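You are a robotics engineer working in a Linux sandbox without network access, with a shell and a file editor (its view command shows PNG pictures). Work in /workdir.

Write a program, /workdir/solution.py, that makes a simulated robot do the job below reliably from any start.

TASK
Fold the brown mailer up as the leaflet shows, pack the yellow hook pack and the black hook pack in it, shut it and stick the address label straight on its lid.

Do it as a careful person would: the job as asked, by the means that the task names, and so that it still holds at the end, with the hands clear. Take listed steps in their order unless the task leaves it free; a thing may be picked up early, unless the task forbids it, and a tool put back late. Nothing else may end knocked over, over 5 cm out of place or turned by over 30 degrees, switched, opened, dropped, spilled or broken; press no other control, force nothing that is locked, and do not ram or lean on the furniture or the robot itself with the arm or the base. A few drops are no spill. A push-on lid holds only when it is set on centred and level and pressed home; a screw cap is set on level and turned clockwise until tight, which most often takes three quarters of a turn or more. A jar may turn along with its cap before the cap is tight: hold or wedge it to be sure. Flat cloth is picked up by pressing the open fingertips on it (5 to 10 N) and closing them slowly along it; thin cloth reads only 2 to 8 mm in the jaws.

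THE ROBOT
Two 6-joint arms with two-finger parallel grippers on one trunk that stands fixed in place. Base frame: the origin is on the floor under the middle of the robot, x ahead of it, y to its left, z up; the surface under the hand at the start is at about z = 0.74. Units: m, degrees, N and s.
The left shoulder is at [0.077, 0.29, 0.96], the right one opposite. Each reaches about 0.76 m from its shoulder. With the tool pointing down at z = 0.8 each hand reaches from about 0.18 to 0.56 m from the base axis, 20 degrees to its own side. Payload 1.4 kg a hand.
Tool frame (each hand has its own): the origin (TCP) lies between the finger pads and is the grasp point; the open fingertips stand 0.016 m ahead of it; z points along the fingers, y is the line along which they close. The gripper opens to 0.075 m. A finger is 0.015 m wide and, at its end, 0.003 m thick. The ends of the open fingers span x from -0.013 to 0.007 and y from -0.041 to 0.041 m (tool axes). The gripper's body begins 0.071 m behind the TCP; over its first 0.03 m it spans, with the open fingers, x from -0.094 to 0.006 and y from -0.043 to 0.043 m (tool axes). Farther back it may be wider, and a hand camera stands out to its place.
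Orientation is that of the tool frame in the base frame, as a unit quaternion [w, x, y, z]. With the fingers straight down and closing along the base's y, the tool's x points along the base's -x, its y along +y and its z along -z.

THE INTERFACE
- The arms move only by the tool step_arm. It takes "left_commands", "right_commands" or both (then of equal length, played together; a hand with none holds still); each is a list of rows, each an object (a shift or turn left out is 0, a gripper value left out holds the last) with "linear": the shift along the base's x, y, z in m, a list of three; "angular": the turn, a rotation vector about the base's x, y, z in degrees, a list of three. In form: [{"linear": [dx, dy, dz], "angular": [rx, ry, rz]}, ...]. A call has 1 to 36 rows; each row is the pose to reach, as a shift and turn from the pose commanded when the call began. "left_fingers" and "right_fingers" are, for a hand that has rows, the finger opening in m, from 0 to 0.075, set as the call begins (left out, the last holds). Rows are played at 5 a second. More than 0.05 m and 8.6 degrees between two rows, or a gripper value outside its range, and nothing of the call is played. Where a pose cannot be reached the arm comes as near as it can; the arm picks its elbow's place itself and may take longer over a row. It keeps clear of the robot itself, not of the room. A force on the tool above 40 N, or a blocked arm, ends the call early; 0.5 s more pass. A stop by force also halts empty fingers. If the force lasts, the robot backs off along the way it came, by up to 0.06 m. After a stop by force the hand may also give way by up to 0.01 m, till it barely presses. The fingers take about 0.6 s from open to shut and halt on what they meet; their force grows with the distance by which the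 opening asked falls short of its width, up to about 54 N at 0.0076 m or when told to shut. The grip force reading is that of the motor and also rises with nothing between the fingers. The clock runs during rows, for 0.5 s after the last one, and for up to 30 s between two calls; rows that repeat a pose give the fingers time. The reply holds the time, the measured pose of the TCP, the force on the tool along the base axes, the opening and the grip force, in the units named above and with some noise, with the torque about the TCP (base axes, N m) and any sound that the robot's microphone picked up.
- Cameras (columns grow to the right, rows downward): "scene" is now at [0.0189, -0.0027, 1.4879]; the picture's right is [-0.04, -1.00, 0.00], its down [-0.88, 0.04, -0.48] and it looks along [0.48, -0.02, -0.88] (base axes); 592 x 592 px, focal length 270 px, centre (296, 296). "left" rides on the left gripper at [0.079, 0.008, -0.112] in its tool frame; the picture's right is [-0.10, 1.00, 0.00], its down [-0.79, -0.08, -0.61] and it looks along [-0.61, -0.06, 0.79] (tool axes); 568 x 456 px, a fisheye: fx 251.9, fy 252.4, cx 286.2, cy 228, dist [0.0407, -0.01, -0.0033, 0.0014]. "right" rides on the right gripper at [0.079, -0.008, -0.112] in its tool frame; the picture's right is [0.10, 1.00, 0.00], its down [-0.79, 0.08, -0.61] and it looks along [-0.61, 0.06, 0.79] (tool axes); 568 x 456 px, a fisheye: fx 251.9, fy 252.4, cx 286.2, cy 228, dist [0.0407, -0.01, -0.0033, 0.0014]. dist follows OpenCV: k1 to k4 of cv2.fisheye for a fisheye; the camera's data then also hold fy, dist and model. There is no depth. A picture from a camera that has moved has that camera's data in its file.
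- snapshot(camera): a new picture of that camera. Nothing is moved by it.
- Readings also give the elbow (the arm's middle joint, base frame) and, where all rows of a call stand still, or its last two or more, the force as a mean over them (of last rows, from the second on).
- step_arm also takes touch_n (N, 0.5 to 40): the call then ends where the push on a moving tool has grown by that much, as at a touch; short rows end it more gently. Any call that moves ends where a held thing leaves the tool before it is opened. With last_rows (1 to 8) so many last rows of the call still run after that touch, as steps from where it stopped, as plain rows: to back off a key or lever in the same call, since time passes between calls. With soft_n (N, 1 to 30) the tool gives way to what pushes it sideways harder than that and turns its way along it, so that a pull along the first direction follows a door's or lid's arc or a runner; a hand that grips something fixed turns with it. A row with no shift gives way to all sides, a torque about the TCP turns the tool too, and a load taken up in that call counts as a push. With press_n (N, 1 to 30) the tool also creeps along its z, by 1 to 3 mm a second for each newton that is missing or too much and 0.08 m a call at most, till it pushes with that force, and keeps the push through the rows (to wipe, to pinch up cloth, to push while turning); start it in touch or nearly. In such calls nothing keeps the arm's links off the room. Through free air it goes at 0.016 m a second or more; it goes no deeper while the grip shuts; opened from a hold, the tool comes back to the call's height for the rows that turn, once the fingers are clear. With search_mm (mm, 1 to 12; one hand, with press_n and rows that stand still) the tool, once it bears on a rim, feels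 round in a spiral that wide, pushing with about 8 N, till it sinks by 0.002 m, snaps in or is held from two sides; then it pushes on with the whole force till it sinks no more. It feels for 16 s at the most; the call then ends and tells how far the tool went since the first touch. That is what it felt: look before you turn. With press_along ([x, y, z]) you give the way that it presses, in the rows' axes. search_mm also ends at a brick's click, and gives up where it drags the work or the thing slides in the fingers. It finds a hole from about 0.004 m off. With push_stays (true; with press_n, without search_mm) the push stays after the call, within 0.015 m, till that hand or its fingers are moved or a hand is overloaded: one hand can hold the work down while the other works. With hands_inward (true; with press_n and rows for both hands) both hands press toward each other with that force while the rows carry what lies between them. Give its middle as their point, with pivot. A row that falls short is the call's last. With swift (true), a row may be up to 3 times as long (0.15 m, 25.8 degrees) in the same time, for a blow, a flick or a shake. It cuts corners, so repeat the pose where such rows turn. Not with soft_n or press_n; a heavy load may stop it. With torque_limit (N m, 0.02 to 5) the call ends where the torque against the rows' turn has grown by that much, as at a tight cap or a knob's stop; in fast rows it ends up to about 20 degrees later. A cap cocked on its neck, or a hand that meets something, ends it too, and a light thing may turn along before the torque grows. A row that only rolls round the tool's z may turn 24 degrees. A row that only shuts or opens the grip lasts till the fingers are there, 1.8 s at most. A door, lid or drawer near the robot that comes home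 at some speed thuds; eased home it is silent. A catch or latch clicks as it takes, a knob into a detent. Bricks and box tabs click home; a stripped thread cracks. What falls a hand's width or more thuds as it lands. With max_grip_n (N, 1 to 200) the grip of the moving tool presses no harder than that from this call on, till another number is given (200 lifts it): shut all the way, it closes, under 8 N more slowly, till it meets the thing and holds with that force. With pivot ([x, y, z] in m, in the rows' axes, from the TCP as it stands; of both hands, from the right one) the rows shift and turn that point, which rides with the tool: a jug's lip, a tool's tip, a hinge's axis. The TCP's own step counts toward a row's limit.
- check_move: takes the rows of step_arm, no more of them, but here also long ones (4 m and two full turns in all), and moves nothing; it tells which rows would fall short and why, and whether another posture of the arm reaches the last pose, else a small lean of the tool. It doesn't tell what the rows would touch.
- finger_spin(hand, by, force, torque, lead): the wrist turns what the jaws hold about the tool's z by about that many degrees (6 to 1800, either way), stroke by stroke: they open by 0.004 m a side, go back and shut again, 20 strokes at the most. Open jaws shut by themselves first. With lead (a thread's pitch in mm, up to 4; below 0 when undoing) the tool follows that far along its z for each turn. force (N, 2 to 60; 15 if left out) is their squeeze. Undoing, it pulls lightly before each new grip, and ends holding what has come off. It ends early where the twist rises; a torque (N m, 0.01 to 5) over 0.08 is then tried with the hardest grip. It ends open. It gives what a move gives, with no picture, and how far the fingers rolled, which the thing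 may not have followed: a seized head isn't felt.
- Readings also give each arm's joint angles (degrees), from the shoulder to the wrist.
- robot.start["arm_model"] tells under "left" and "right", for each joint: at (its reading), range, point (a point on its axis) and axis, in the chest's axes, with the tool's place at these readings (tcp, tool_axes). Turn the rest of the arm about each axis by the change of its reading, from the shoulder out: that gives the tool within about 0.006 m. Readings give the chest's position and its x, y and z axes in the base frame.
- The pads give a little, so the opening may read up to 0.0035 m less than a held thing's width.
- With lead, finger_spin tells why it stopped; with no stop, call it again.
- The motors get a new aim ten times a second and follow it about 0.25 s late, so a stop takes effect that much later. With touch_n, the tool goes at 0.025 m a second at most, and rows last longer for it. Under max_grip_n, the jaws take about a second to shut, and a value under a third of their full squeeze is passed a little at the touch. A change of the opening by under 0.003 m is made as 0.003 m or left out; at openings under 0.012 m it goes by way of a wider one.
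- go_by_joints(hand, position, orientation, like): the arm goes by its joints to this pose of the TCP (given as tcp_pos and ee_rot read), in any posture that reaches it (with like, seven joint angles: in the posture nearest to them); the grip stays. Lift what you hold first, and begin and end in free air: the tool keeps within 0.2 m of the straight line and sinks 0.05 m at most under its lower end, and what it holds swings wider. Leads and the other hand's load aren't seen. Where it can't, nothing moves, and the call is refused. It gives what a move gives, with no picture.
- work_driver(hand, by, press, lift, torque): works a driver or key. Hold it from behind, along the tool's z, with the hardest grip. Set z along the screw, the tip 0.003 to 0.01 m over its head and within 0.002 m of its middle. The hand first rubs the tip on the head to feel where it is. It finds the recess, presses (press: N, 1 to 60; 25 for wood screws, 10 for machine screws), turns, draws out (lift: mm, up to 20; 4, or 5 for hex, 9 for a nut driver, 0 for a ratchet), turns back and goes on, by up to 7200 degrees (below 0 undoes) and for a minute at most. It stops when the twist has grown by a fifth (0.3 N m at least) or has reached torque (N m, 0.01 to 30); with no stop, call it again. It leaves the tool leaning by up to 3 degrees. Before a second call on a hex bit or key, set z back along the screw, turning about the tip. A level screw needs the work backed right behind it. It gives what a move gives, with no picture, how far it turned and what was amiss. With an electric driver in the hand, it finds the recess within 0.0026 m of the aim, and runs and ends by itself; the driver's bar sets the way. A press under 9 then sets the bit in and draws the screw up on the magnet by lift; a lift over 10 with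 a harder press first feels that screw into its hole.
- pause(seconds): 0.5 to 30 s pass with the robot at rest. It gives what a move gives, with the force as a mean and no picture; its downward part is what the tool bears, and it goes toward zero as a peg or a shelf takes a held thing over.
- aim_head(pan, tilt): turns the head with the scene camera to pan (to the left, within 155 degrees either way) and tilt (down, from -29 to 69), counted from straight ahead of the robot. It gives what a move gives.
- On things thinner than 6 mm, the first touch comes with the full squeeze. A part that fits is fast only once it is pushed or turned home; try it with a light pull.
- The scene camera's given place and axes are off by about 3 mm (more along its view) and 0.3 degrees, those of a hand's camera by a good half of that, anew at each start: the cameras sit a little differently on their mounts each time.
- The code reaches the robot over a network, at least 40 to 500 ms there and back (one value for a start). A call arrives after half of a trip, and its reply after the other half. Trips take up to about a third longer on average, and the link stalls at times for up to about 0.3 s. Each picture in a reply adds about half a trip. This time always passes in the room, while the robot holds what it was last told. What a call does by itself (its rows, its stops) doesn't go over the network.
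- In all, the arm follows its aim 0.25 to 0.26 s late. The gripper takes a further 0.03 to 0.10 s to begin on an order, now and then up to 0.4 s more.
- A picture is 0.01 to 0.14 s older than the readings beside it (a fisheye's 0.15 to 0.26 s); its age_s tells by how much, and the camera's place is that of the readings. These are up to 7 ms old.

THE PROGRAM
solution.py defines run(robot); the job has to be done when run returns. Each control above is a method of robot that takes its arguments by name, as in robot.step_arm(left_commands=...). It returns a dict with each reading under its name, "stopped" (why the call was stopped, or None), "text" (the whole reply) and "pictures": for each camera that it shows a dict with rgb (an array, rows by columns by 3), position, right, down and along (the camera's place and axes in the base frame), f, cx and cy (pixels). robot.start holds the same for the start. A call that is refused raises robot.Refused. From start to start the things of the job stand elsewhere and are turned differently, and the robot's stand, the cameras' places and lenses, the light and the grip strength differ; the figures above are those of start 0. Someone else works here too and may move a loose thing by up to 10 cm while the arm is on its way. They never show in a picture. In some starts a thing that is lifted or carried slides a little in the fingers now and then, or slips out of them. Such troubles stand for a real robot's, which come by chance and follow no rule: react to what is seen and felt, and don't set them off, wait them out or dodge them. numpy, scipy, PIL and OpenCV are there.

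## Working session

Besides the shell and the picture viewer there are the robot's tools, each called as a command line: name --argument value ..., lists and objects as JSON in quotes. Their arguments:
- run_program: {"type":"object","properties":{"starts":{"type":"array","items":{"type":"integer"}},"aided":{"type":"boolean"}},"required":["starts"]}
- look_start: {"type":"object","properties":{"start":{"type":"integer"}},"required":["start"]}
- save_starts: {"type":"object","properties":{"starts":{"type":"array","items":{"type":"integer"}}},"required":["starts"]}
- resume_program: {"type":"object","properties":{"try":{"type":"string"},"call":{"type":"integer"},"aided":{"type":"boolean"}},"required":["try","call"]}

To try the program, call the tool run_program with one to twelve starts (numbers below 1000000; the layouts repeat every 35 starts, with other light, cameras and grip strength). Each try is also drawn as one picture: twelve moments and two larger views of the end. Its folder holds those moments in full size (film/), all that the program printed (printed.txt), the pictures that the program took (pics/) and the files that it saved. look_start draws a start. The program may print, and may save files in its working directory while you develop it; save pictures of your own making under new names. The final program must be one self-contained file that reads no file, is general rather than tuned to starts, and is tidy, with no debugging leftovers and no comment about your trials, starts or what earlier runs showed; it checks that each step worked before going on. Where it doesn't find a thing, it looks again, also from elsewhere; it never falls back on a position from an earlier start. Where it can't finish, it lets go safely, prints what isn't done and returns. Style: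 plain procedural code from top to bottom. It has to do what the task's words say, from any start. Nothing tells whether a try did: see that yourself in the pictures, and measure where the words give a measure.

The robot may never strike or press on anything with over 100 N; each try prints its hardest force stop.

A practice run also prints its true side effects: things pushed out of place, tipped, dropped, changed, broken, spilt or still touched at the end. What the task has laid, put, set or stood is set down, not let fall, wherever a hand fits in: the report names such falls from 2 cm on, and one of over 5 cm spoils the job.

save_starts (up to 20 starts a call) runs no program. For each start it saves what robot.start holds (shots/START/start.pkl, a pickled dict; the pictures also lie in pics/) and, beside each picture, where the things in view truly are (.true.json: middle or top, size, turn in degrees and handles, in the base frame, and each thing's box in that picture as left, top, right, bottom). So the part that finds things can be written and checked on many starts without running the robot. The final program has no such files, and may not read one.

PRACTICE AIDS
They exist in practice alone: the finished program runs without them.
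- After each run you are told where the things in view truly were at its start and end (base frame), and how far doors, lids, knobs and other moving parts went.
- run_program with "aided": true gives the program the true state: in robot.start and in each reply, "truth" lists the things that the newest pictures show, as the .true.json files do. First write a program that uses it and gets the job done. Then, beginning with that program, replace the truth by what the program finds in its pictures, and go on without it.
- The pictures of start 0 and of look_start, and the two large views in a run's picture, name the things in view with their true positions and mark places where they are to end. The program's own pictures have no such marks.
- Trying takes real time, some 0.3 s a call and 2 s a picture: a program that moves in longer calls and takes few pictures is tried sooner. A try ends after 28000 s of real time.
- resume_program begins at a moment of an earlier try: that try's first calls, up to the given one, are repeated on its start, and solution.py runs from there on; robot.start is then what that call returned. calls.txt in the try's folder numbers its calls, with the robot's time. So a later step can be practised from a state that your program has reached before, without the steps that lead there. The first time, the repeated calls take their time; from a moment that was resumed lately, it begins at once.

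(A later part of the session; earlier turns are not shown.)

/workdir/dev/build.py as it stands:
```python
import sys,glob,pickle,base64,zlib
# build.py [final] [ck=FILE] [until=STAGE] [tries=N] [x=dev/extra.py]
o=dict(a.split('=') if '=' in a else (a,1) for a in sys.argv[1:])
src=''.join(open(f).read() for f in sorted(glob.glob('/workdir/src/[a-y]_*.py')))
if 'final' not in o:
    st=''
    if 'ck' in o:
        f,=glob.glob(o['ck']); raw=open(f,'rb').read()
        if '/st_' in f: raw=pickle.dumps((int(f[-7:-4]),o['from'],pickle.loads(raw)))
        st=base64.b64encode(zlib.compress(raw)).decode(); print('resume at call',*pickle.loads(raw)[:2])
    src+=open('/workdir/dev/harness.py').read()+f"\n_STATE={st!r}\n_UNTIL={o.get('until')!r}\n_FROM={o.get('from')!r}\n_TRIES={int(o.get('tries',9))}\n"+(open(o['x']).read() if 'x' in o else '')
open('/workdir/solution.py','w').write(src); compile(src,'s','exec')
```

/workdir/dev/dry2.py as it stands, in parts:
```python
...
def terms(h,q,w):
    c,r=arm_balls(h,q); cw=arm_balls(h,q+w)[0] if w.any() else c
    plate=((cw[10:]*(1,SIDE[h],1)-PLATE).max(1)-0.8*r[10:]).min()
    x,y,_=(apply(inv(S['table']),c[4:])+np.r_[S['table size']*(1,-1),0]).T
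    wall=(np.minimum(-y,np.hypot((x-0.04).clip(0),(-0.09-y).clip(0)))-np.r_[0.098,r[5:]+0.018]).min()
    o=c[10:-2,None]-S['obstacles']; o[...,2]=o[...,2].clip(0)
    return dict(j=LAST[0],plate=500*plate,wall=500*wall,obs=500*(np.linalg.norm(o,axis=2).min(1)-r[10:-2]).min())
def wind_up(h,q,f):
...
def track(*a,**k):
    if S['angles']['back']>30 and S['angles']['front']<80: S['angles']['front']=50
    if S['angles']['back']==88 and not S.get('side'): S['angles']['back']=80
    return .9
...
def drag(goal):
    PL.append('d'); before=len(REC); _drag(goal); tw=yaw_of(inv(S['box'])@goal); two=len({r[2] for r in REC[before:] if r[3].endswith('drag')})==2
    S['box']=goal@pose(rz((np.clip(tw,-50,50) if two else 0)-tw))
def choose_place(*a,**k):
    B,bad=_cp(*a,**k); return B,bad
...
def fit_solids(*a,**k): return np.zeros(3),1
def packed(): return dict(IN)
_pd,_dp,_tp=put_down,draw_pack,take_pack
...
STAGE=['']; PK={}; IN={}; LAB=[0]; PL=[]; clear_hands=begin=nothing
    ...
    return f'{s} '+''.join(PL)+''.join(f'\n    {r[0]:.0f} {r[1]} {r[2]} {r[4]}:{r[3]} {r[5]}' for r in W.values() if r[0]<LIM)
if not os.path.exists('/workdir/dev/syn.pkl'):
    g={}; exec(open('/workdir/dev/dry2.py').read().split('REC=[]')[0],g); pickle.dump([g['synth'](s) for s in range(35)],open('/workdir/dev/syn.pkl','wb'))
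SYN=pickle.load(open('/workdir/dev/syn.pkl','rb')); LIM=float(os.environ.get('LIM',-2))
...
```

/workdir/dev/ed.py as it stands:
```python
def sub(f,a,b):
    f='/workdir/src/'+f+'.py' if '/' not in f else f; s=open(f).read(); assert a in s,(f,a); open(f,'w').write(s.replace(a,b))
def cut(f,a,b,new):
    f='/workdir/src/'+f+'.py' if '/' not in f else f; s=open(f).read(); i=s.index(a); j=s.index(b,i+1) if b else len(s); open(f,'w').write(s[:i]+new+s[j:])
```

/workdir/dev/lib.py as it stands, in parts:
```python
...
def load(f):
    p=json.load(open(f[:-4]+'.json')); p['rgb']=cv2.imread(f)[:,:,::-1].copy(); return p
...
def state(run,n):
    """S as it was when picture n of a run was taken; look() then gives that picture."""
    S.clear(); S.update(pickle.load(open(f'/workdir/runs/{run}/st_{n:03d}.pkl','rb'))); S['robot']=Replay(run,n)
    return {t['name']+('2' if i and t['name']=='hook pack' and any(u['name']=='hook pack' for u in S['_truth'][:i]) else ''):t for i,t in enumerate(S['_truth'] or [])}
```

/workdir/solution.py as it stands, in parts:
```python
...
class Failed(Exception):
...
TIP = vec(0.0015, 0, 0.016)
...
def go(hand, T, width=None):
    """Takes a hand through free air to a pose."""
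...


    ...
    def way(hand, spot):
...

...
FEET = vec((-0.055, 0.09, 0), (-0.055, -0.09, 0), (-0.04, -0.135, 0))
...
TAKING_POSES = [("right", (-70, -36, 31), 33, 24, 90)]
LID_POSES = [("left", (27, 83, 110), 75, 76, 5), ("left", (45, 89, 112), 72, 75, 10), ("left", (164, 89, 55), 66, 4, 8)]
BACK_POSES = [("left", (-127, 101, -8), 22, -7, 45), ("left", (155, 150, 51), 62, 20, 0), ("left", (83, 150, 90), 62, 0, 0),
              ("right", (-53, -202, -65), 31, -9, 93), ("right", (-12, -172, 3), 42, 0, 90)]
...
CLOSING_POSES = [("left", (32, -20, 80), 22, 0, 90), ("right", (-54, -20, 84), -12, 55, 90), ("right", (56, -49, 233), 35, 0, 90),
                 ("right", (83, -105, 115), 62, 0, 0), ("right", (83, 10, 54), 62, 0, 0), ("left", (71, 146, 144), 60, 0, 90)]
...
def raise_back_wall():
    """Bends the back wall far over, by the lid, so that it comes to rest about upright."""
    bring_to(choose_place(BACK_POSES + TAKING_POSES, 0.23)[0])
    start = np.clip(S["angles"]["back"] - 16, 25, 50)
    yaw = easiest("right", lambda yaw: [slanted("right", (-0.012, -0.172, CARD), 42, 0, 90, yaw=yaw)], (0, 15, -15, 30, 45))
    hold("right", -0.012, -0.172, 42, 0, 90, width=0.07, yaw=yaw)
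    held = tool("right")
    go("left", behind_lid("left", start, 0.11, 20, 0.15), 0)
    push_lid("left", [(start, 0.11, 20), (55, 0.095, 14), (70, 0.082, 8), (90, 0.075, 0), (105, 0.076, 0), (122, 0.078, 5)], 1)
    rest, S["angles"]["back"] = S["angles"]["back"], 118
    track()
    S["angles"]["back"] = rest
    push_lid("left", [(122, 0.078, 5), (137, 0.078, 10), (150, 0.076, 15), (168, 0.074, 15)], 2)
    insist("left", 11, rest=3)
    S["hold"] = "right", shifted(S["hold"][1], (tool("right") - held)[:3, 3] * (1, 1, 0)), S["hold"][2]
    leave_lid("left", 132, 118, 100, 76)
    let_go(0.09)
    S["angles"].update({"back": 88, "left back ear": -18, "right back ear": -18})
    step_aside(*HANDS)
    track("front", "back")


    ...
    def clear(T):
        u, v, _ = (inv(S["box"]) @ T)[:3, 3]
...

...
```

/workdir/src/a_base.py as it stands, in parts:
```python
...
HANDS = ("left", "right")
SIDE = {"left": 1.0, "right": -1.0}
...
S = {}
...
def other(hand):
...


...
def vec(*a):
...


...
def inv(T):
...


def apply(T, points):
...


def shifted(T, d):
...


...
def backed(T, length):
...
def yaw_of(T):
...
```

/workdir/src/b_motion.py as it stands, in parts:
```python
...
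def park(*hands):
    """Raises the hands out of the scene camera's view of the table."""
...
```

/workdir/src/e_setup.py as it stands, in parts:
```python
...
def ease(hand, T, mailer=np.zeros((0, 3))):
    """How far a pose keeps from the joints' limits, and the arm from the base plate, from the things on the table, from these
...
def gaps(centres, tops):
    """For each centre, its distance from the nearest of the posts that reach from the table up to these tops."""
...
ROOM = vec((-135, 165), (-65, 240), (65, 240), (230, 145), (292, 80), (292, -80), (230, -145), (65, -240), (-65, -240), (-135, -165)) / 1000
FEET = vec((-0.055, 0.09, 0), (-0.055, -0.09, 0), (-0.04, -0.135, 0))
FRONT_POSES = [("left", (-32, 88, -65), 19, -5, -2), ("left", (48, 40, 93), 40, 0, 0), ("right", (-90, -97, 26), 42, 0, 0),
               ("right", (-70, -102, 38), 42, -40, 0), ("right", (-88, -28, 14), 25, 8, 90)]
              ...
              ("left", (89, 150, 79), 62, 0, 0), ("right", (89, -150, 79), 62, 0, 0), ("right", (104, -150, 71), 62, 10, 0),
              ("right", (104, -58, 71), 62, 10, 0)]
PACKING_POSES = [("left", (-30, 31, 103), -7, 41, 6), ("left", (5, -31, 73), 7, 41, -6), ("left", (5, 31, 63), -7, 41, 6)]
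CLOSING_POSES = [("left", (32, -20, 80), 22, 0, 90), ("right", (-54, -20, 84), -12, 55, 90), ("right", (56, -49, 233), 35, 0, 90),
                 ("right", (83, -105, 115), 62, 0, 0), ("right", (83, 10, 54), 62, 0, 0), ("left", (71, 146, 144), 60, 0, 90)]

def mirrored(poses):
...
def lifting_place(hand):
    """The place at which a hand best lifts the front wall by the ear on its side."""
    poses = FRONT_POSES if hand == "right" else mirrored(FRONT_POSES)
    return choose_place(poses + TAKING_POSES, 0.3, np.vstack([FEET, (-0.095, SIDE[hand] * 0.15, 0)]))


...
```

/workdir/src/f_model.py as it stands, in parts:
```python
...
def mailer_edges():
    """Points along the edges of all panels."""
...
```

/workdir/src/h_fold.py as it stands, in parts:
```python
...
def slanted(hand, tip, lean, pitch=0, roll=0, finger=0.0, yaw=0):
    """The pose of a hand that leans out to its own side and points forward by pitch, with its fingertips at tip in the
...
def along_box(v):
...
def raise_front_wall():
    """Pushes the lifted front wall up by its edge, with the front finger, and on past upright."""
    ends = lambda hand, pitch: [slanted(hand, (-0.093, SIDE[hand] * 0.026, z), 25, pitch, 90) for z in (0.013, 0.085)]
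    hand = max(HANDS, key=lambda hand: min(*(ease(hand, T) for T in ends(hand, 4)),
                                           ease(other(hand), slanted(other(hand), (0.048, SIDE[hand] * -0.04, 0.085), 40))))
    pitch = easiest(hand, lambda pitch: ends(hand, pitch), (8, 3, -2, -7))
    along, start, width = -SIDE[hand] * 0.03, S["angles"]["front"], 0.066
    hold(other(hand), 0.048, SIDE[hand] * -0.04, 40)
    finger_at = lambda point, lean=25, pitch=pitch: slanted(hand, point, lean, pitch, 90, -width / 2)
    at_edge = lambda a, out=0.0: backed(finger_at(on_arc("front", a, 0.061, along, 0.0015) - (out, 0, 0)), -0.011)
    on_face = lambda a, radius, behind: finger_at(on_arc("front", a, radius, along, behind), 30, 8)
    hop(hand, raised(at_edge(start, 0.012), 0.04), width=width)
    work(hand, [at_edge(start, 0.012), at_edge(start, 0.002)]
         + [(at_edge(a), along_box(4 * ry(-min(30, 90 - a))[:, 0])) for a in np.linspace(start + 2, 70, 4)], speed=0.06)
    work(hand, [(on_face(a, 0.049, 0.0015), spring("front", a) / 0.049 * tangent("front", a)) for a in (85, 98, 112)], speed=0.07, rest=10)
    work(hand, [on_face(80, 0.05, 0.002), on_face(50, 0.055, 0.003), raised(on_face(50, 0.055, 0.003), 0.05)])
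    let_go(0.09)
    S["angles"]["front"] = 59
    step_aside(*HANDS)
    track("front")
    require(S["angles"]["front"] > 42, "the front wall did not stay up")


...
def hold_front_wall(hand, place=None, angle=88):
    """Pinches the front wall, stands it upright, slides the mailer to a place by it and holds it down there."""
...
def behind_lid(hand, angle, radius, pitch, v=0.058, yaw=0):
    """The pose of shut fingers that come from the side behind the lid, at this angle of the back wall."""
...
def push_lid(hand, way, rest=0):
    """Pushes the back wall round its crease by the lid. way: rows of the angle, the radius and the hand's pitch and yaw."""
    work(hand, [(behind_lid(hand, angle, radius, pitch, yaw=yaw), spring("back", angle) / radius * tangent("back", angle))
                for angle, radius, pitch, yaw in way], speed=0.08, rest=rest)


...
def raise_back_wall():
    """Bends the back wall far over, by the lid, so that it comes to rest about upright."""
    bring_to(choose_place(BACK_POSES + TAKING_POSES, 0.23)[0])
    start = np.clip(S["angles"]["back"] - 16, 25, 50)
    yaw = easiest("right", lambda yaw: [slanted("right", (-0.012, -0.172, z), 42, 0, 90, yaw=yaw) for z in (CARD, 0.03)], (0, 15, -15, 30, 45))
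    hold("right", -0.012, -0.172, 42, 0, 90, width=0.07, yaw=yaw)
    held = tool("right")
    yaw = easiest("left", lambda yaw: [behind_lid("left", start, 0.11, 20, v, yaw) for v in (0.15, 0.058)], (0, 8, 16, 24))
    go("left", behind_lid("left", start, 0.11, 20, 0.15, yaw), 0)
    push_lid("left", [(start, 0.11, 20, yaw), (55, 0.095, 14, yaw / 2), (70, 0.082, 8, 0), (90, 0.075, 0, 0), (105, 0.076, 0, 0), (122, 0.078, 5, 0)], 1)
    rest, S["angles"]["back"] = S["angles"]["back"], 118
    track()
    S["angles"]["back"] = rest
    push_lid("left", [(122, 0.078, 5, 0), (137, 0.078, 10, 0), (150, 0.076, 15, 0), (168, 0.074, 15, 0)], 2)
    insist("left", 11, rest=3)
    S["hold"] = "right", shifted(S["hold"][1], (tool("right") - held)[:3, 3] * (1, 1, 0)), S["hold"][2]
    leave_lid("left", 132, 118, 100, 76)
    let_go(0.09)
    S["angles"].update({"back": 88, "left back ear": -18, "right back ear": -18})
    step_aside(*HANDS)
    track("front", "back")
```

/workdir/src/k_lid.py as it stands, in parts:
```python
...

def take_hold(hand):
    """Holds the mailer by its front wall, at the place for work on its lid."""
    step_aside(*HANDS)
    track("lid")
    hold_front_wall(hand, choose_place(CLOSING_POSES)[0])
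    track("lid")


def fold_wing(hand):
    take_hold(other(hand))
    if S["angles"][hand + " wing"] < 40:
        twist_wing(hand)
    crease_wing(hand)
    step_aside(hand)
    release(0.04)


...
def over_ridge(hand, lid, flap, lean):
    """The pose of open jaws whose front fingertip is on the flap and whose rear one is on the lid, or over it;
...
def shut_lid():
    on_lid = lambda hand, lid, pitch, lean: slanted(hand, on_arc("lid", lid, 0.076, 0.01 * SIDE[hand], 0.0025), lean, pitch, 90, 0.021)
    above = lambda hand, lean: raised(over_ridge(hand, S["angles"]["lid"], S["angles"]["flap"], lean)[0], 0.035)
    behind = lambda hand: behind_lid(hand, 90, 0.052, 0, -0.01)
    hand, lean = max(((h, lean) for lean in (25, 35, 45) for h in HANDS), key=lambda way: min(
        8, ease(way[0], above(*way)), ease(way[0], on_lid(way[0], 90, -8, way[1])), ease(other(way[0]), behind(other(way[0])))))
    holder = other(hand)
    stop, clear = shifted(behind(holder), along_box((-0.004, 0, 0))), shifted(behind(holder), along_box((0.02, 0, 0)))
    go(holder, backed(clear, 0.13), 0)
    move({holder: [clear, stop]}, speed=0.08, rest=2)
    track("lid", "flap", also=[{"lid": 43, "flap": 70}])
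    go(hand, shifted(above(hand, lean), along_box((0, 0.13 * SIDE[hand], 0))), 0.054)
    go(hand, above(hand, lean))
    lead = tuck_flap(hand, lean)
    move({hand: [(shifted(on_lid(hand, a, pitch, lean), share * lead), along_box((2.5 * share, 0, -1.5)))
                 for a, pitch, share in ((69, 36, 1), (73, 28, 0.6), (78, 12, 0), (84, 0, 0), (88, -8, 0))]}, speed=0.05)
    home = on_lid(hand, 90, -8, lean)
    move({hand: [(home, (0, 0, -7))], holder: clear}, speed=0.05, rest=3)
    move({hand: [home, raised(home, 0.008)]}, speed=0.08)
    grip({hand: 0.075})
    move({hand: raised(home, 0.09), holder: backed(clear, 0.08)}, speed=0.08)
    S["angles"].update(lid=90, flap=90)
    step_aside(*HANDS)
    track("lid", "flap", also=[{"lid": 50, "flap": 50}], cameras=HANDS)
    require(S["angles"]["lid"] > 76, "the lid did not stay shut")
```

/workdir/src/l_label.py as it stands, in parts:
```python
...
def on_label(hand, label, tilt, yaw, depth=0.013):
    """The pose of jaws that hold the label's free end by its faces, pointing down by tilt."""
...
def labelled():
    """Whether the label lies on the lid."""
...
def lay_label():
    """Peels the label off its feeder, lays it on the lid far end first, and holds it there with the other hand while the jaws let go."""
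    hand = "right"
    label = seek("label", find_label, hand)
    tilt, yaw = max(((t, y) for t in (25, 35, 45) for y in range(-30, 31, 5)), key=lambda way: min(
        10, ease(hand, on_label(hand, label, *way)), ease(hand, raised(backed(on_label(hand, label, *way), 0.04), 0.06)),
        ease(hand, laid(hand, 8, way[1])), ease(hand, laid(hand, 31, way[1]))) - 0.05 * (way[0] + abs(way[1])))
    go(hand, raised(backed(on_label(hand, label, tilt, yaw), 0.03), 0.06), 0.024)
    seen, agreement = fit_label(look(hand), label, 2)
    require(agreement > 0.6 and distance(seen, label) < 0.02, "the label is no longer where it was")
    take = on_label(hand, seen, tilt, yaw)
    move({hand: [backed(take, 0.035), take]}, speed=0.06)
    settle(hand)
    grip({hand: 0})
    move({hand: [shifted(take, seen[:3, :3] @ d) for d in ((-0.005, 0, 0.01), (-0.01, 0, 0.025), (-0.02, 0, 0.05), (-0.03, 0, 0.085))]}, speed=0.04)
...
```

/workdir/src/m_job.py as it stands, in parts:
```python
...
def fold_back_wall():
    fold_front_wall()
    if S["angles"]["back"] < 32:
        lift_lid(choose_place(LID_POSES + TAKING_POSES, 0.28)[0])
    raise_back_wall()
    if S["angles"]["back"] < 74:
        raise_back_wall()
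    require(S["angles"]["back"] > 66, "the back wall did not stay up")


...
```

```bash
cd /workdir && cat > dev/e1.py <<'E'
exec(open('dev/ed.py').read())
sub('h_fold',"the radius and the hand's pitch and yaw.","the radius, the hand's pitch and, if any, its yaw.")
sub('h_fold','behind_lid(hand, angle, radius, pitch, yaw=yaw), spring','behind_lid(hand, angle, radius, pitch, 0.058, *yaw), spring')
sub('h_fold','for angle, radius, pitch, yaw in way]','for angle, radius, pitch, *yaw in way]')
sub('h_fold','(70, 0.082, 8, 0), (90, 0.075, 0, 0), (105, 0.076, 0, 0), (122, 0.078, 5, 0)]','(70, 0.082, 8), (90, 0.075, 0), (105, 0.076, 0), (122, 0.078, 5)]')
sub('h_fold','[(122, 0.078, 5, 0), (137, 0.078, 10, 0), (150, 0.076, 15, 0), (168, 0.074, 15, 0)]','[(122, 0.078, 5), (137, 0.078, 10), (150, 0.076, 15), (168, 0.074, 15)]')
sub('dev/dry2.py',"def packed(): return dict(IN)","def packed(): park(*HANDS); return dict(IN)\ndef labelled(): park(*HANDS); S['lab']=S.get('lab',0)+1; return S['lab']>1")
sub('dev/dry2.py',"    return dict(j=LAST[0],plate","    card=500*(gaps(c[10:],mailer_edges())-r[10:]).min() if 'round' in ON[0] or 'park' in ON[0] and 'pack' in STAGE[0] else 99\n    return dict(card=card,j=LAST[0],plate")
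import pickle,numpy as np
SYN=pickle.load(open('/workdir/dev/syn.pkl','rb'))
for s,(x,y) in {19:(.38,.58),30:(.34,.58),8:(.29,.58),20:(.29,.48),11:(.29,.53),18:(.24,.53),7:(.24,.53),33:(.19,.58)}.items(): SYN[s][0]['table'][:2,3]=x+.322,y-.546
pickle.dump(SYN,open('/workdir/dev/syn.pkl','wb'))
E
python3 dev/e1.py; export OMP_NUM_THREADS=1 OPENBLAS_NUM_THREADS=1; time LIM=-3 python3 dev/dry2.py 2>&1 | cut -c1-170
```

```text
0 d(35,-2,10)(39,-2,-2)(31,-12,-20)(39,-1,-7)(40,-0,-4)
    -8 plate r side_left:fold_back_ear>bend (-57, -41, 33)
1 d(44,-6,1)(40,-3,2)(41,-6,-6)(41,-7,-4)turn(42,-2,-5)
2 d(40,5,-1)(38,4,-5)(34,-15,-15)(34,-6,-3)(40,5,-1)
3 d(41,14,1)(38,7,-2)(40,11,8)(38,17,10)draw(40,6,1)
4 d(37,26,5)(44,10,13)(41,14,7)(39,16,9)(41,15,1)
    -14 j r stick_label:stick_label>lay_label (291, -25, 75)
    -5 j l wing_left:crease_wing>hop (75, 147, 144)
5 d(38,11,3)(37,6,-3)(41,12,8)(36,18,10)(40,7,-0)
6 d(41,11,1)(38,7,-1)(38,11,7)(38,15,10)(40,4,-0)
7 d(39,-2,-1)(40,-2,-6)(34,-16,-15)(38,-11,-9)(40,2,-4)
8 d(41,11,0)(39,3,-2)(36,-4,-13)(36,11,0)draw(40,6,0)
    -4 obs r side_left:right_back_wall>push_lid (104, -73, 70)
9 d(43,2,-3)(39,-1,-6)(45,2,1)(38,4,-6)turndraw(40,1,-4)
    -24 wall l pack_yellow:seek>park (-24, 312, 324)
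10 d(35,-0,11)(39,-2,-3)(36,3,-1)(36,4,10)turn(40,1,-2)
11 d(40,10,1)(40,0,-5)(36,-15,-12)(39,-9,-7)(40,4,-3)
12 d(41,8,0)(38,4,-0)(42,7,4)(42,11,5)turndrawturn(40,3,-1)
13 d(39,10,-1)(38,5,-3)(39,7,12)(35,11,-2)(40,6,1)
14 d(35,11,12)(37,8,-3)(39,11,10)(35,16,14)(40,6,0)
15 dd(36,29,6)(37,20,6)(41,15,7)(39,18,10)(40,17,4)
    -18 j r front_wall:fold_front_wall>raise_front_wall (-48, -31, 51)
    -12 j r side_left:right_back_wall>leave_lid (88, -58, 79)
    -4 j l wing_left:crease_wing>hop (75, 147, 144)
    -4 j l back_wall:raise_back_wall>leave_lid (83, 149, 81)
16 d(35,11,12)(39,5,-1)(34,-14,-15)(35,17,9)turn(40,6,1)
17 d(42,17,1)(37,6,-4)(41,12,8)(37,18,12)(40,6,1)
18 d(41,0,-1)(42,-5,-2)(34,-13,-14)(39,0,-4)turn(40,-0,-4)
19 ddddddFAILED the blank could not be slid to its place(44,1,82)ddddddFAILED the blank could not be slid to its place(44,1,82)(44,8,4)(44,12,4)FAILED a pack is out of re
    -45 j r side_left:pinch>hop (-95, -37, 91)
    -13 obs r side_right:fold_side>fold_back_ear (91, -151, 33)
    -13 obs l side_left:fold_side>fold_back_ear (82, 161, -27)
    -5 j l shut_lid:shut_lid>go (56, 140, 229)
20 d(42,3,-3)(42,-10,-6)(36,-9,-14)(40,-3,-9)drawdrawdrawturn(40,-6,-7)
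    -12 wall l pack_yellow:draw_pack>go_round (22, 372, 311)
    -9 wall l pack_black:packed>park (-66, 273, 398)
    -5 wall l front_wall:drag>park (3, 209, 299)
    -5 wall l stick_label:labelled>park (-55, 316, 381)
    -4 wall l wing_left:take_hold>step_aside (-35, 297, 324)
21 d(36,-6,-3)(36,-6,-2)(31,-7,-21)(37,-7,-8)(40,3,-1)
    -12 plate r side_left:fold_back_ear>bend (-57, -42, 33)
22 d(41,18,2)(38,9,-1)(32,-7,-18)(34,20,8)(39,9,1)
23 d(36,7,-2)(36,8,-2)(34,-10,-15)(34,21,14)turn(39,9,2)
    -12 card l pack_black:carry_in>go_round (144, 230, 100)
24 d(40,13,3)(39,13,4)(36,4,-8)(35,4,-4)drawturn(39,10,1)
    -7 obs r side_left:right_back_wall>push_lid (104, -88, 70)
25 d(41,3,-0)(38,-1,-7)(39,9,7)(40,11,7)(40,2,-2)
26 d(36,9,7)(38,5,-3)(35,-15,-13)(35,19,13)turn(40,6,-0)
27 d(37,29,-6)(41,21,17)(41,21,7)(35,26,12)turn(42,21,6)
    -40 j r shut_lid:one>shut_lid (52, -7, 55)
    -26 j r side_left:right_back_wall>leave_lid (72, -65, 79)
    -23 j l side_left:right_back_wall>leave_lid (76, 145, 79)
    -23 j r stick_label:stick_label>lay_label (-34, -32, 75)
    -12 j l front_wall:fold_front_wall>lift_front_wall (-69, 102, 37)
    -10 j l wing_left:crease_wing>hop (75, 147, 144)
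28 d(35,-0,11)(37,-2,-9)(40,-0,6)(35,5,4)(40,-0,-4)
29 d(35,7,11)(38,1,-7)(41,10,8)(38,14,6)turn(40,4,-0)
30 d(44,-1,-3)(43,-8,-2)(40,-2,-2)(41,-0,1)(42,-1,-4)
31 d(36,-3,-4)(36,-3,-5)(32,-7,-19)(38,6,-3)drawturn(40,-2,-3)
32 d(35,8,12)(37,2,-7)(41,7,3)(40,14,7)(40,3,-1)
33 d(35,5,11)(36,7,-6)(41,4,3)(38,11,10)(40,2,-2)
    -15 j r stick_label:stick_label>lay_label (-86, -381, 82)
34 d(40,10,-1)(38,5,0)(34,-16,-15)(36,12,0)(40,6,-0)
real	5m16.868s
user	10m12.469s
sys	0m0.584s
```

```bash
cd /workdir && cat src/i_walls.py
```

```text
# ---------------------------------------------------------------- the ears and the side walls

def fold_back_ear(hand):
    """Reaches behind a back ear, under the lid's wing, and pushes it round till it lies against its wall."""
    name, along = hand + " back ear", -SIDE[hand] * 0.088
    at = lambda angle, radius, *slant, up=0: raised(slanted(hand, on_arc(name, angle, radius, along, 0.0045), *slant), up)
    beside = at(-24, 0.075, 49, 46, 95)
    hop(hand, backed(beside, 0.025), width=0)
    work(hand, [beside, at(-24, 0.05, 49, 46, 95)], speed=0.1)
    bend(hand, name, 0.043, [(angle, along, *slant) for angle, *slant in (
        (-15, 49, 47, 95), (10, 49, 52, 90), (45, 49, 50, 90), (70, 46, 38, 90), (92, 36, 32, 90), (128, 35, 32, 90), (170, 40, 44, 90))], rest=4)
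    work(hand, [at(145, 0.048, 38, 38, 90, up=0.007), at(120, 0.054, 38, 36, 90, up=0.025), at(112, 0.055, 38, 30, 90, up=0.055)])
    S["angles"][name] = 88


def fold_front_ear(hand):
    s, name = SIDE[hand], hand + " front ear"
    along, radius, start = s * 0.1, 0.04, min(S["angles"][name], 60) - 18
    hop(hand, slanted(hand, on_arc(name, start, radius, along, 0.0045), 50, 15, 90), width=0)
    bend(hand, name, radius, [(angle, along, lean, pitch, 90) for angle, lean, pitch in (
        (start, 50, 15), (75, 50, 15), (100, 50, 0), (125, 45, -10), (166, 40, -12))], rest=4)
    work(hand, [slanted(hand, on_arc(name, 110, 0.045, along, 0.005), 45, 0, 90), slanted(hand, (-0.01, s * 0.1, 0.09), 45, 10, 90)])
    S["angles"][name] = 88


def right_back_wall(hand):
    """Pushes the back wall upright by the lid."""
    start = np.clip(S["angles"]["back"] - 22, 40, 60)
    go(hand, behind_lid(hand, start, 0.084, 70 - start, 0.15), 0)
    push_lid(hand, [(start, 0.084, 70 - start), (78, 0.082, 5), (100, 0.08, 0)], 3)
    leave_lid(hand, 72)


def get_under_side(hand, pitch):
    """Tilts the mailer by its front wall, so that a side flap leaves the table, and slips the fingers under the flap."""
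    s = SIDE[hand]
    holder, held, force = S["hold"]
    under = lambda v: slanted(hand, (-0.03, s * v, 0.007), 35, pitch)
    hop(hand, raised(under(0.235), 0.02), width=0)
    edge = S["box"] @ pose(p=(0, -s * 0.088, 0))
    move({holder: [(held, (0, 0, -2)), edge @ pose(rx(s * 11)) @ inv(edge) @ held]}, speed=0.08, rest=1)
    move({hand: [raised(under(0.215), 0.008), under(0.19)]}, speed=0.1)
    hinge = S["box"] @ crease_frame("front")
    upright = hinge @ pose(ry(-3)) @ inv(hinge) @ held
    move({holder: [held, (upright, (0, 0, -force))]}, speed=0.08)
    S["hold"] = holder, upright, force
    S["angles"].update({hand + " outer": 11, hand + " top": 8, hand + " inner": 7})
    track()


def roll_side(hand, pitch):
    """Lifts a side flap, rolls it over the ears and pinches it together, so that its tabs come to their slots."""

    def step(outer, top, inner, radius, u, push, lean, pitch, width=0.0):
        panel = placings({hand + " outer": outer, hand + " top": top, hand + " inner": inner})[hand + " inner"]
        point = apply(panel, (u, SIDE[hand] * (0.1561 + radius), -0.0025))
        return slanted(hand, point, lean, pitch, finger=-width / 2), push * along_box(panel[:3, 2])

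    work(hand, [step(15, 2, 2, 0.038, -0.028, 0.2, 42, pitch), step(35, 8, 6, 0.038, -0.025, 0.4, 55, min(pitch, 30)),
                step(50, 11, 9, 0.04, -0.02, 0.5, 62, 25)], speed=0.08)
    work(hand, [step(*way, 25, 0.06) for way in (
        (60, 14, 11, 0.04, -0.015, 0.6, 62), (75, 18, 14, 0.04, -0.015, 0.6, 62), (90, 22, 18, 0.04, -0.015, 0.8, 60),
        (90, 35, 30, 0.04, -0.015, 1, 45), (90, 50, 40, 0.038, -0.015, 1.2, 34))],
        speed=0.07, fingers={hand: 0.06})
    work(hand, [step(90, 68, 55, 0.033, 0, 1.7, 21, 35, 0.046)], speed=0.05, fingers={hand: 0.046})
    work(hand, [step(90, 80, 72, 0.038, 0.015, 1, 6, 46, 0.028)], speed=0.05, fingers={hand: 0.028})
    work(hand, [astride(hand, 0.078)], speed=0.05)
    work(hand, [astride(hand)], speed=0.05, fingers={hand: 0.011}, rest=1)
    grip({hand: 0}, 5, max_grip_n=6)
    require(0.007 < opening(hand) < 0.016, f"the {hand} side wall did not roll over")
    S["angles"].update({hand + " outer": 90, hand + " top": 85, hand + " inner": 95, "back": 88})


def astride(hand, v=0.085, z=0.024):
    """The pose of jaws that come from the front over a rolled side wall; a little lower, their throat bears on it."""
    return slanted(hand, (0.036, SIDE[hand] * v, z), 0, 52)


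def lock_side(hand):
    """Presses on the rolled side wall till its tabs click home. Its ears let it down only with both walls upright,
    so the other hand rights the back wall, which the squeeze then keeps, and takes the front wall again."""
    helper, pressing = other(hand), astride(hand, z=0.017)
    for rightings in range(4):
        work(hand, [(pressing, (0, 0, -7))], rest=3)
        if not S["clicks"] and (rightings or hand == "right"):
            grip({hand: 0.014})
            grip({hand: 0}, 5, max_grip_n=10)
        if S["clicks"] or rightings == 3:
            break
        release()
        step_aside(helper)
        S["hold"] = hand, pressing, 7
        right_back_wall(helper)
        step_aside(helper)
        move({hand: astride(hand, z=0.028)})
        hold_front_wall(helper, angle=91)
    work(hand, [astride(hand)])
    work(hand, [astride(hand), astride(hand, z=0.035), astride(hand, z=0.09)], speed=0.08, fingers={hand: 0.035}, max_grip_n=200)
    release()
    S["angles"].update(front=90 if S["clicks"] else 52, back=90 if S["clicks"] else 80)
    step_aside(*HANDS)
    require(S["clicks"], f"the tabs of the {hand} side wall did not click home")
    track("lid")


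def fold_side(hand):
    """Folds a side's ears in, rolls its flap over them and locks it."""
    if S.get("side") != hand:
        S.update(side=hand, clicks=0)
    if not S["clicks"]:
        hold_front_wall(other(hand), choose_place(SIDE_POSES if hand == "left" else mirrored(SIDE_POSES) + PACKING_POSES)[0])
        track("back")
        pitch = easiest(hand, lambda pitch: [slanted(hand, (-0.03, SIDE[hand] * 0.235, 0.007), 35, pitch)], (30, 35, 25, 20, 15))
        if S["angles"][hand + " outer"] < 25:
            fold_back_ear(hand)
            fold_front_ear(hand)
            if hand == "left":
                right_back_wall(hand)
            get_under_side(hand, pitch)
        else:
            hop(hand, slanted(hand, (-0.03, SIDE[hand] * 0.18, 0.03), 42, pitch), 0.1, 0)
        roll_side(hand, pitch)
        lock_side(hand)


def press_sides():
    """Presses both side walls right down, on their tops."""
    for hand in HANDS:
        on_top = lambda lean: slanted(hand, (-0.01, SIDE[hand] * 0.081, 0.0645), lean, 22, 90)
        T = on_top(easiest(hand, lambda lean: [raised(on_top(lean), 0.045)], (-8, -3, 3, 10, 20)))
        hop(hand, raised(T, 0.02), 0.11, 0)
        move({hand: [T, (T, (0, 0, -13))]}, speed=0.06, rest=3)
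        move({hand: [T, raised(T, 0.04)]})
        step_aside(hand)
```

```bash
cd /workdir && cat > dev/e1.py <<'E'
exec(open('dev/ed.py').read())
sub('e_setup','FEET = vec((-0.055, 0.09, 0), (-0.055, -0.09, 0), (-0.04, -0.135, 0))\n','''FEET = vec((-56, 45, 0), (-56, -45, 0), (-45, 85, 0), (-45, -85, 0)) / 1000
WIDE_FEET = vec((-55, 90, 0), (-55, -90, 0), (-40, -135, 0)) / 1000
''')
sub('e_setup','np.vstack([FEET, (-0.095','np.vstack([WIDE_FEET, (-0.095')
sub('h_fold','choose_place(BACK_POSES + TAKING_POSES, 0.23)','choose_place(BACK_POSES + TAKING_POSES, 0.23, WIDE_FEET)')
sub('m_job','choose_place(LID_POSES + TAKING_POSES, 0.28)','choose_place(LID_POSES + TAKING_POSES, 0.28, WIDE_FEET)')
sub('e_setup','''              ("right", (104, -58, 71), 62, 10, 0)]''','''              ("right", (104, -58, 71), 62, 10, 0), ("right", (-78, -42, 30), 35, 2, 90)]''')
sub('e_setup',''', ("right", (83, 10, 54), 62, 0, 0), ("left", (71, 146, 144), 60, 0, 90)]''',''', ("right", (83, 10, 54), 62, 0, 0)]
WING_POSES = [("left", (75, 147, 144), 60, 0, 90)]''')
sub('k_lid','def take_hold(hand):','def take_hold(hand, poses):')
sub('k_lid','hold_front_wall(hand, choose_place(CLOSING_POSES)[0])','hold_front_wall(hand, choose_place(poses)[0])')
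sub('k_lid','''def fold_wing(hand):
    take_hold(other(hand))''','''def fold_wing(hand):
    take_hold(other(hand), 3 * WING_POSES + CLOSING_POSES if hand == "left" else mirrored(WING_POSES) + CLOSING_POSES)''')
sub('k_lid','    take_hold(other(hand))\n    start','    take_hold(other(hand), CLOSING_POSES)\n    start')
sub('h_fold','''    ends = lambda hand, pitch: [slanted(hand, (-0.093, SIDE[hand] * 0.026, z), 25, pitch, 90) for z in (0.013, 0.085)]
''','''    ends = lambda hand, pitch: [slanted(hand, (u, SIDE[hand] * 0.026, z), 25, pitch, 90) for u, z in ((-0.093, 0.013), (-0.093, 0.085), (-0.01, 0.06))]
''')
E
python3 dev/e1.py; export OMP_NUM_THREADS=1 OPENBLAS_NUM_THREADS=1; time LIM=-3 python3 dev/dry2.py 0 4 15 21 27 19 30 1 23 33 2>&1 | cut -c1-170
```

```text
0 d(35,-2,10)(39,-2,-2)(34,-3,-15)(39,-1,-7)(42,3,-7)
4 d(37,26,5)(44,10,13)(42,10,6)(41,11,6)(43,10,-8)
    -34 j l shut_lid:shut_lid>go (55, 98, 112)
    -14 j r stick_label:stick_label>lay_label (263, 72, 75)
15 dd(36,29,6)(37,20,6)(42,12,6)(40,13,8)(44,10,-9)
    -39 j r front_wall:raise_front_wall>let_go (22, -61, 88)
    -28 j l shut_lid:shut_lid>go (51, 138, 226)
    -5 j l wing_left:crease_wing>hop (75, 147, 145)
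    -4 j l back_wall:raise_back_wall>leave_lid (83, 149, 81)
21 d(36,-6,-3)(36,-6,-2)(32,-6,-18)(37,-7,-8)(40,8,-4)
27 d(37,29,-6)(41,21,17)(41,18,8)(36,24,13)turn(46,13,-5)
    -30 j l shut_lid:shut_lid>go (36, 135, 219)
    -20 j r stick_label:stick_label>lay_label (242, -17, 75)
    -16 j r side_left:right_back_wall>leave_lid (83, -59, 79)
    -12 j l front_wall:fold_front_wall>lift_front_wall (-69, 102, 37)
    -7 j l side_left:fold_back_ear>hop (84, 170, 37)
    -4 j l wing_left:crease_wing>hop (75, 147, 144)
19 ddddddFAILED the blank could not be slid to its place(44,1,82)ddddddFAILED the blank could not be slid to its place(44,1,82)(44,8,4)(44,12,5)FAILED a pack is out of re
    -48 j l shut_lid:shut_lid>go (39, 97, 110)
    -45 j r side_left:pinch>hop (-95, -37, 91)
    -13 obs l side_left:fold_side>fold_back_ear (87, 151, -33)
    -13 obs r side_right:fold_side>fold_back_ear (91, -151, 33)
30 d(44,-1,-3)(43,-8,-2)(40,-2,-2)(40,-0,1)(42,1,-6)
1 d(44,-6,1)(40,-3,2)(40,-6,-6)(40,-6,-4)turn(43,-1,-6)
23 d(36,7,-2)(36,8,-2)(34,-9,-15)(35,21,14)turn(39,12,-5)
    -12 card l pack_black:carry_in>go_round (143, 230, 100)
33 d(35,5,11)(36,7,-6)(41,4,4)(38,11,10)(42,6,-7)
    -17 j l shut_lid:shut_lid>go (76, 103, 113)
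    -17 j r stick_label:stick_label>lay_label (-59, -428, 74)
real	1m40.952s
user	3m10.289s
sys	0m0.309s
```

```bash
cd /workdir && cat > dev/t1.py <<'E'
exec(open('/workdir/dev/lib.py').read())
SYN=pickle.load(open('/workdir/dev/syn.pkl','rb'))
print(' | '.join('%d %.0f,%.0f,%.0f'%(s,*SYN[s][2][:2,3]*100,yaw_of(SYN[s][2])) for s in range(35)))
for s in (4,27,33,15):
    S.clear(); S.update(SYN[s][0]); lab=SYN[s][2]; S['obstacles']=S['obstacles'][:0]
    for h in HANDS:
        print(s,h,[(t,max((int(ease(h,on_label(h,lab,t,y))),y) for y in range(-45,46,5))) for t in (10,15,25,35)], [int(ease(h,on_label(h,lab,25,y))) for y in range(-30,31,10)])
E
python3 dev/t1.py
```

```text
0 50,-37,-19 | 1 65,-27,-25 | 2 52,-21,-16 | 3 43,-26,21 | 4 71,16,67 | 5 47,-23,15 | 6 45,-26,-22 | 7 56,-27,-21 | 8 53,-23,-33 | 9 48,-34,10 | 10 48,-38,22 | 11 57,-24,18 | 12 46,-29,-25 | 13 49,-23,-6 | 14 42,-27,22 | 15 64,9,66 | 16 53,-20,-30 | 17 45,-24,10 | 18 57,-33,-3 | 19 50,-23,-1 | 20 53,-39,-8 | 21 48,-33,30 | 22 49,-19,25 | 23 53,-18,34 | 24 53,-13,-35 | 25 46,-34,5 | 26 54,-20,-28 | 27 72,13,79 | 28 42,-36,-4 | 29 48,-26,2 | 30 66,-32,-18 | 31 50,-34,4 | 32 45,-27,-33 | 33 33,-35,34 | 34 53,-22,-39
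4 left [(10, (31, -45)), (15, (33, -45)), (25, (34, -45)), (35, (33, -45))] [-23, -64, -117, -177, -234, -284, -325]
4 right [(10, (8, -15)), (15, (8, -15)), (25, (-3, -20)), (35, (-22, -20))] [-13, -3, -14, -23, -40, -64, -101]
27 left [(10, (-34, -45)), (15, (-33, -45)), (25, (-32, -45)), (35, (-31, -45))] [-96, -156, -218, -273, -319, -359, -392]
27 right [(10, (17, -30)), (15, (16, -30)), (25, (11, -45)), (35, (4, -40))] [9, 5, -19, -39, -70, -115, -179]
33 left [(10, (-75, -45)), (15, (-75, -45)), (25, (-76, -45)), (35, (-74, -45))] [-158, -224, -283, -333, -375, -411, -441]
33 right [(10, (4, 35)), (15, (4, 40)), (25, (-8, 45)), (35, (-17, -15))] [-154, -71, -26, -55, -42, -26, -16]
15 left [(10, (29, -45)), (15, (30, -45)), (25, (35, -45)), (35, (42, -45))] [-13, -59, -114, -168, -216, -257, -291]
15 right [(10, (23, -30)), (15, (21, -35)), (25, (17, -40)), (35, (13, -40))] [16, 14, 12, 9, 3, -5, -26]
```

```bash
cd /workdir && cat > dev/e1.py <<'E'
exec(open('dev/ed.py').read())
sub('l_label','for t in (25, 35, 45) for y in range(-30, 31, 5))','for t in (25, 20, 15, 11, 35, 45) for y in range(-40, 41, 5))')
sub('l_label','- 0.05 * (way[0] + abs(way[1])))','- 0.05 * (abs(way[0] - 25) + abs(way[1])))')
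sub('e_setup',''', ("right", (83, 10, 54), 62, 0, 0)]''',''', ("right", (83, 10, 54), 62, 0, 0), ("left", (51, 115, 226), 25, 0, 90)]''')
cut('k_lid','    above = lambda hand, lean','    track("lid", "flap", also=[{"lid": 43','''    above = lambda hand, lean, out=0: shifted(over_ridge(hand, S["angles"]["lid"], S["angles"]["flap"], lean)[0], along_box((0, SIDE[hand] * out, 0.035)))
    behind = lambda hand, u=0.02: shifted(behind_lid(hand, 90, 0.052, 0, -0.01), along_box((u, 0, 0)))
    hand, lean = max(((h, lean) for lean in (25, 35, 45) for h in HANDS), key=lambda way: min(
        8, *(ease(way[0], T) for T in (above(*way), above(*way, 0.11), on_lid(way[0], 90, -8, way[1]))),
        *(ease(other(way[0]), backed(behind(other(way[0])), back)) for back in (0, 0.13))))
    holder = other(hand)
    clear = behind(holder)
    go(holder, backed(clear, 0.13), 0)
    move({holder: [clear, behind(holder, -0.004)]}, speed=0.08, rest=2)
''')
sub('k_lid','''    go(hand, shifted(above(hand, lean), along_box((0, 0.13 * SIDE[hand], 0))), 0.054)
''','''    go(hand, above(hand, lean, 0.11), 0.054)
''')
E
python3 dev/e1.py; cat > dev/t1.py <<'E'
exec(open('/workdir/dev/lib.py').read())
_e=easiest
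def move(*a,**k): pass
def hop(h,T,*a): print('   ',h,(apply(inv(S['box'])@T,TIP)*1000).round(),int(ease(h,T)))
park=calibrate_arm=move
for n in (4,13,19,24,30,35,40,45):
    try: state('102_start19',n)
    except Exception as e: continue
    if 'obstacles' not in S or not len(S['obstacles']): continue
    pl={h:lifting_place(h) for h in HANDS}; goal=min(pl.values(),key=lambda p:p[1])[0]
    print(n,S['box'][:2,3]*1000,int(yaw_of(S['box'])),'->',goal[:2,3]*1000,int(yaw_of(goal))); drag(goal)
E
python3 dev/t1.py;  export OMP_NUM_THREADS=1 OPENBLAS_NUM_THREADS=1; time LIM=-3 python3 dev/dry2.py 4 15 27 33 2>&1 | cut -c1-170
```

```text
13 [530.7  70.1] 131 -> [476.7 104.4] 0
    left [170.   0.  28.] 54
    right [-90.   0.  28.] 16
19 [530.7  70.1] 131 -> [477.  104.2] 0
    left [170.   0.  28.] 54
    right [-90.   0.  28.] 16
24 [530.7  70.1] 131 -> [474.6 107.7] 0
    left [170.  -0.  28.] 30
    right [-90.   0.  28.] 21
30 [530.7  70.1] 131 -> [476.1 108.9] 0
    left [170.  -0.  28.] 30
    right [-90.   0.  28.] 16
35 [503.3  96.6] 98 -> [476.2 106.8] 0
    left [170.  -0.  28.] 26
    right [-90.  -0.  28.] 40
40 [490.2 102.6] 65 -> [476.2 106.8] 0
    left [ 88. 110.  28.] 47
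    right [ -88. -110.   28.] 27
45 [487.1 105.6] 20 -> [476.2 106.8] 0
    left [ -0. 125.  28.] 48
    right [  -0. -125.   28.] 32
4 d(37,26,5)(44,10,13)(42,10,6)(41,11,6)(40,13,-3)
15 dd(36,29,6)(37,20,6)(42,12,6)(40,13,8)(42,12,-6)
    -39 j r front_wall:raise_front_wall>let_go (22, -61, 88)
    -5 j l wing_left:crease_wing>hop (75, 147, 144)
    -4 j l back_wall:raise_back_wall>leave_lid (83, 149, 81)
    -3 j l shut_lid:shut_lid>go (56, 120, 229)
27 d(37,29,-6)(41,21,17)(41,18,8)(36,24,13)turn(44,15,1)
    -19 j r shut_lid:one>shut_lid (75, 5, 53)
    -16 j r side_left:right_back_wall>leave_lid (83, -59, 79)
    -13 j r stick_label:stick_label>lay_label (269, -54, 75)
    -12 j l front_wall:fold_front_wall>lift_front_wall (-69, 102, 37)
    -7 j l side_left:fold_back_ear>hop (84, 170, 37)
    -5 j l shut_lid:shut_lid>go (56, 119, 229)
    -4 j l wing_left:crease_wing>hop (75, 147, 144)
33 d(35,5,11)(36,7,-6)(41,4,4)(38,11,10)(40,1,1)
    -6 plate r stick_label:stick_label>lay_label (-115, -401, 106)
real	0m39.933s
user	1m16.208s
sys	0m0.176s
```

```bash
cd /workdir && python3 dev/build.py tries=3
```

```text
(no output)
```

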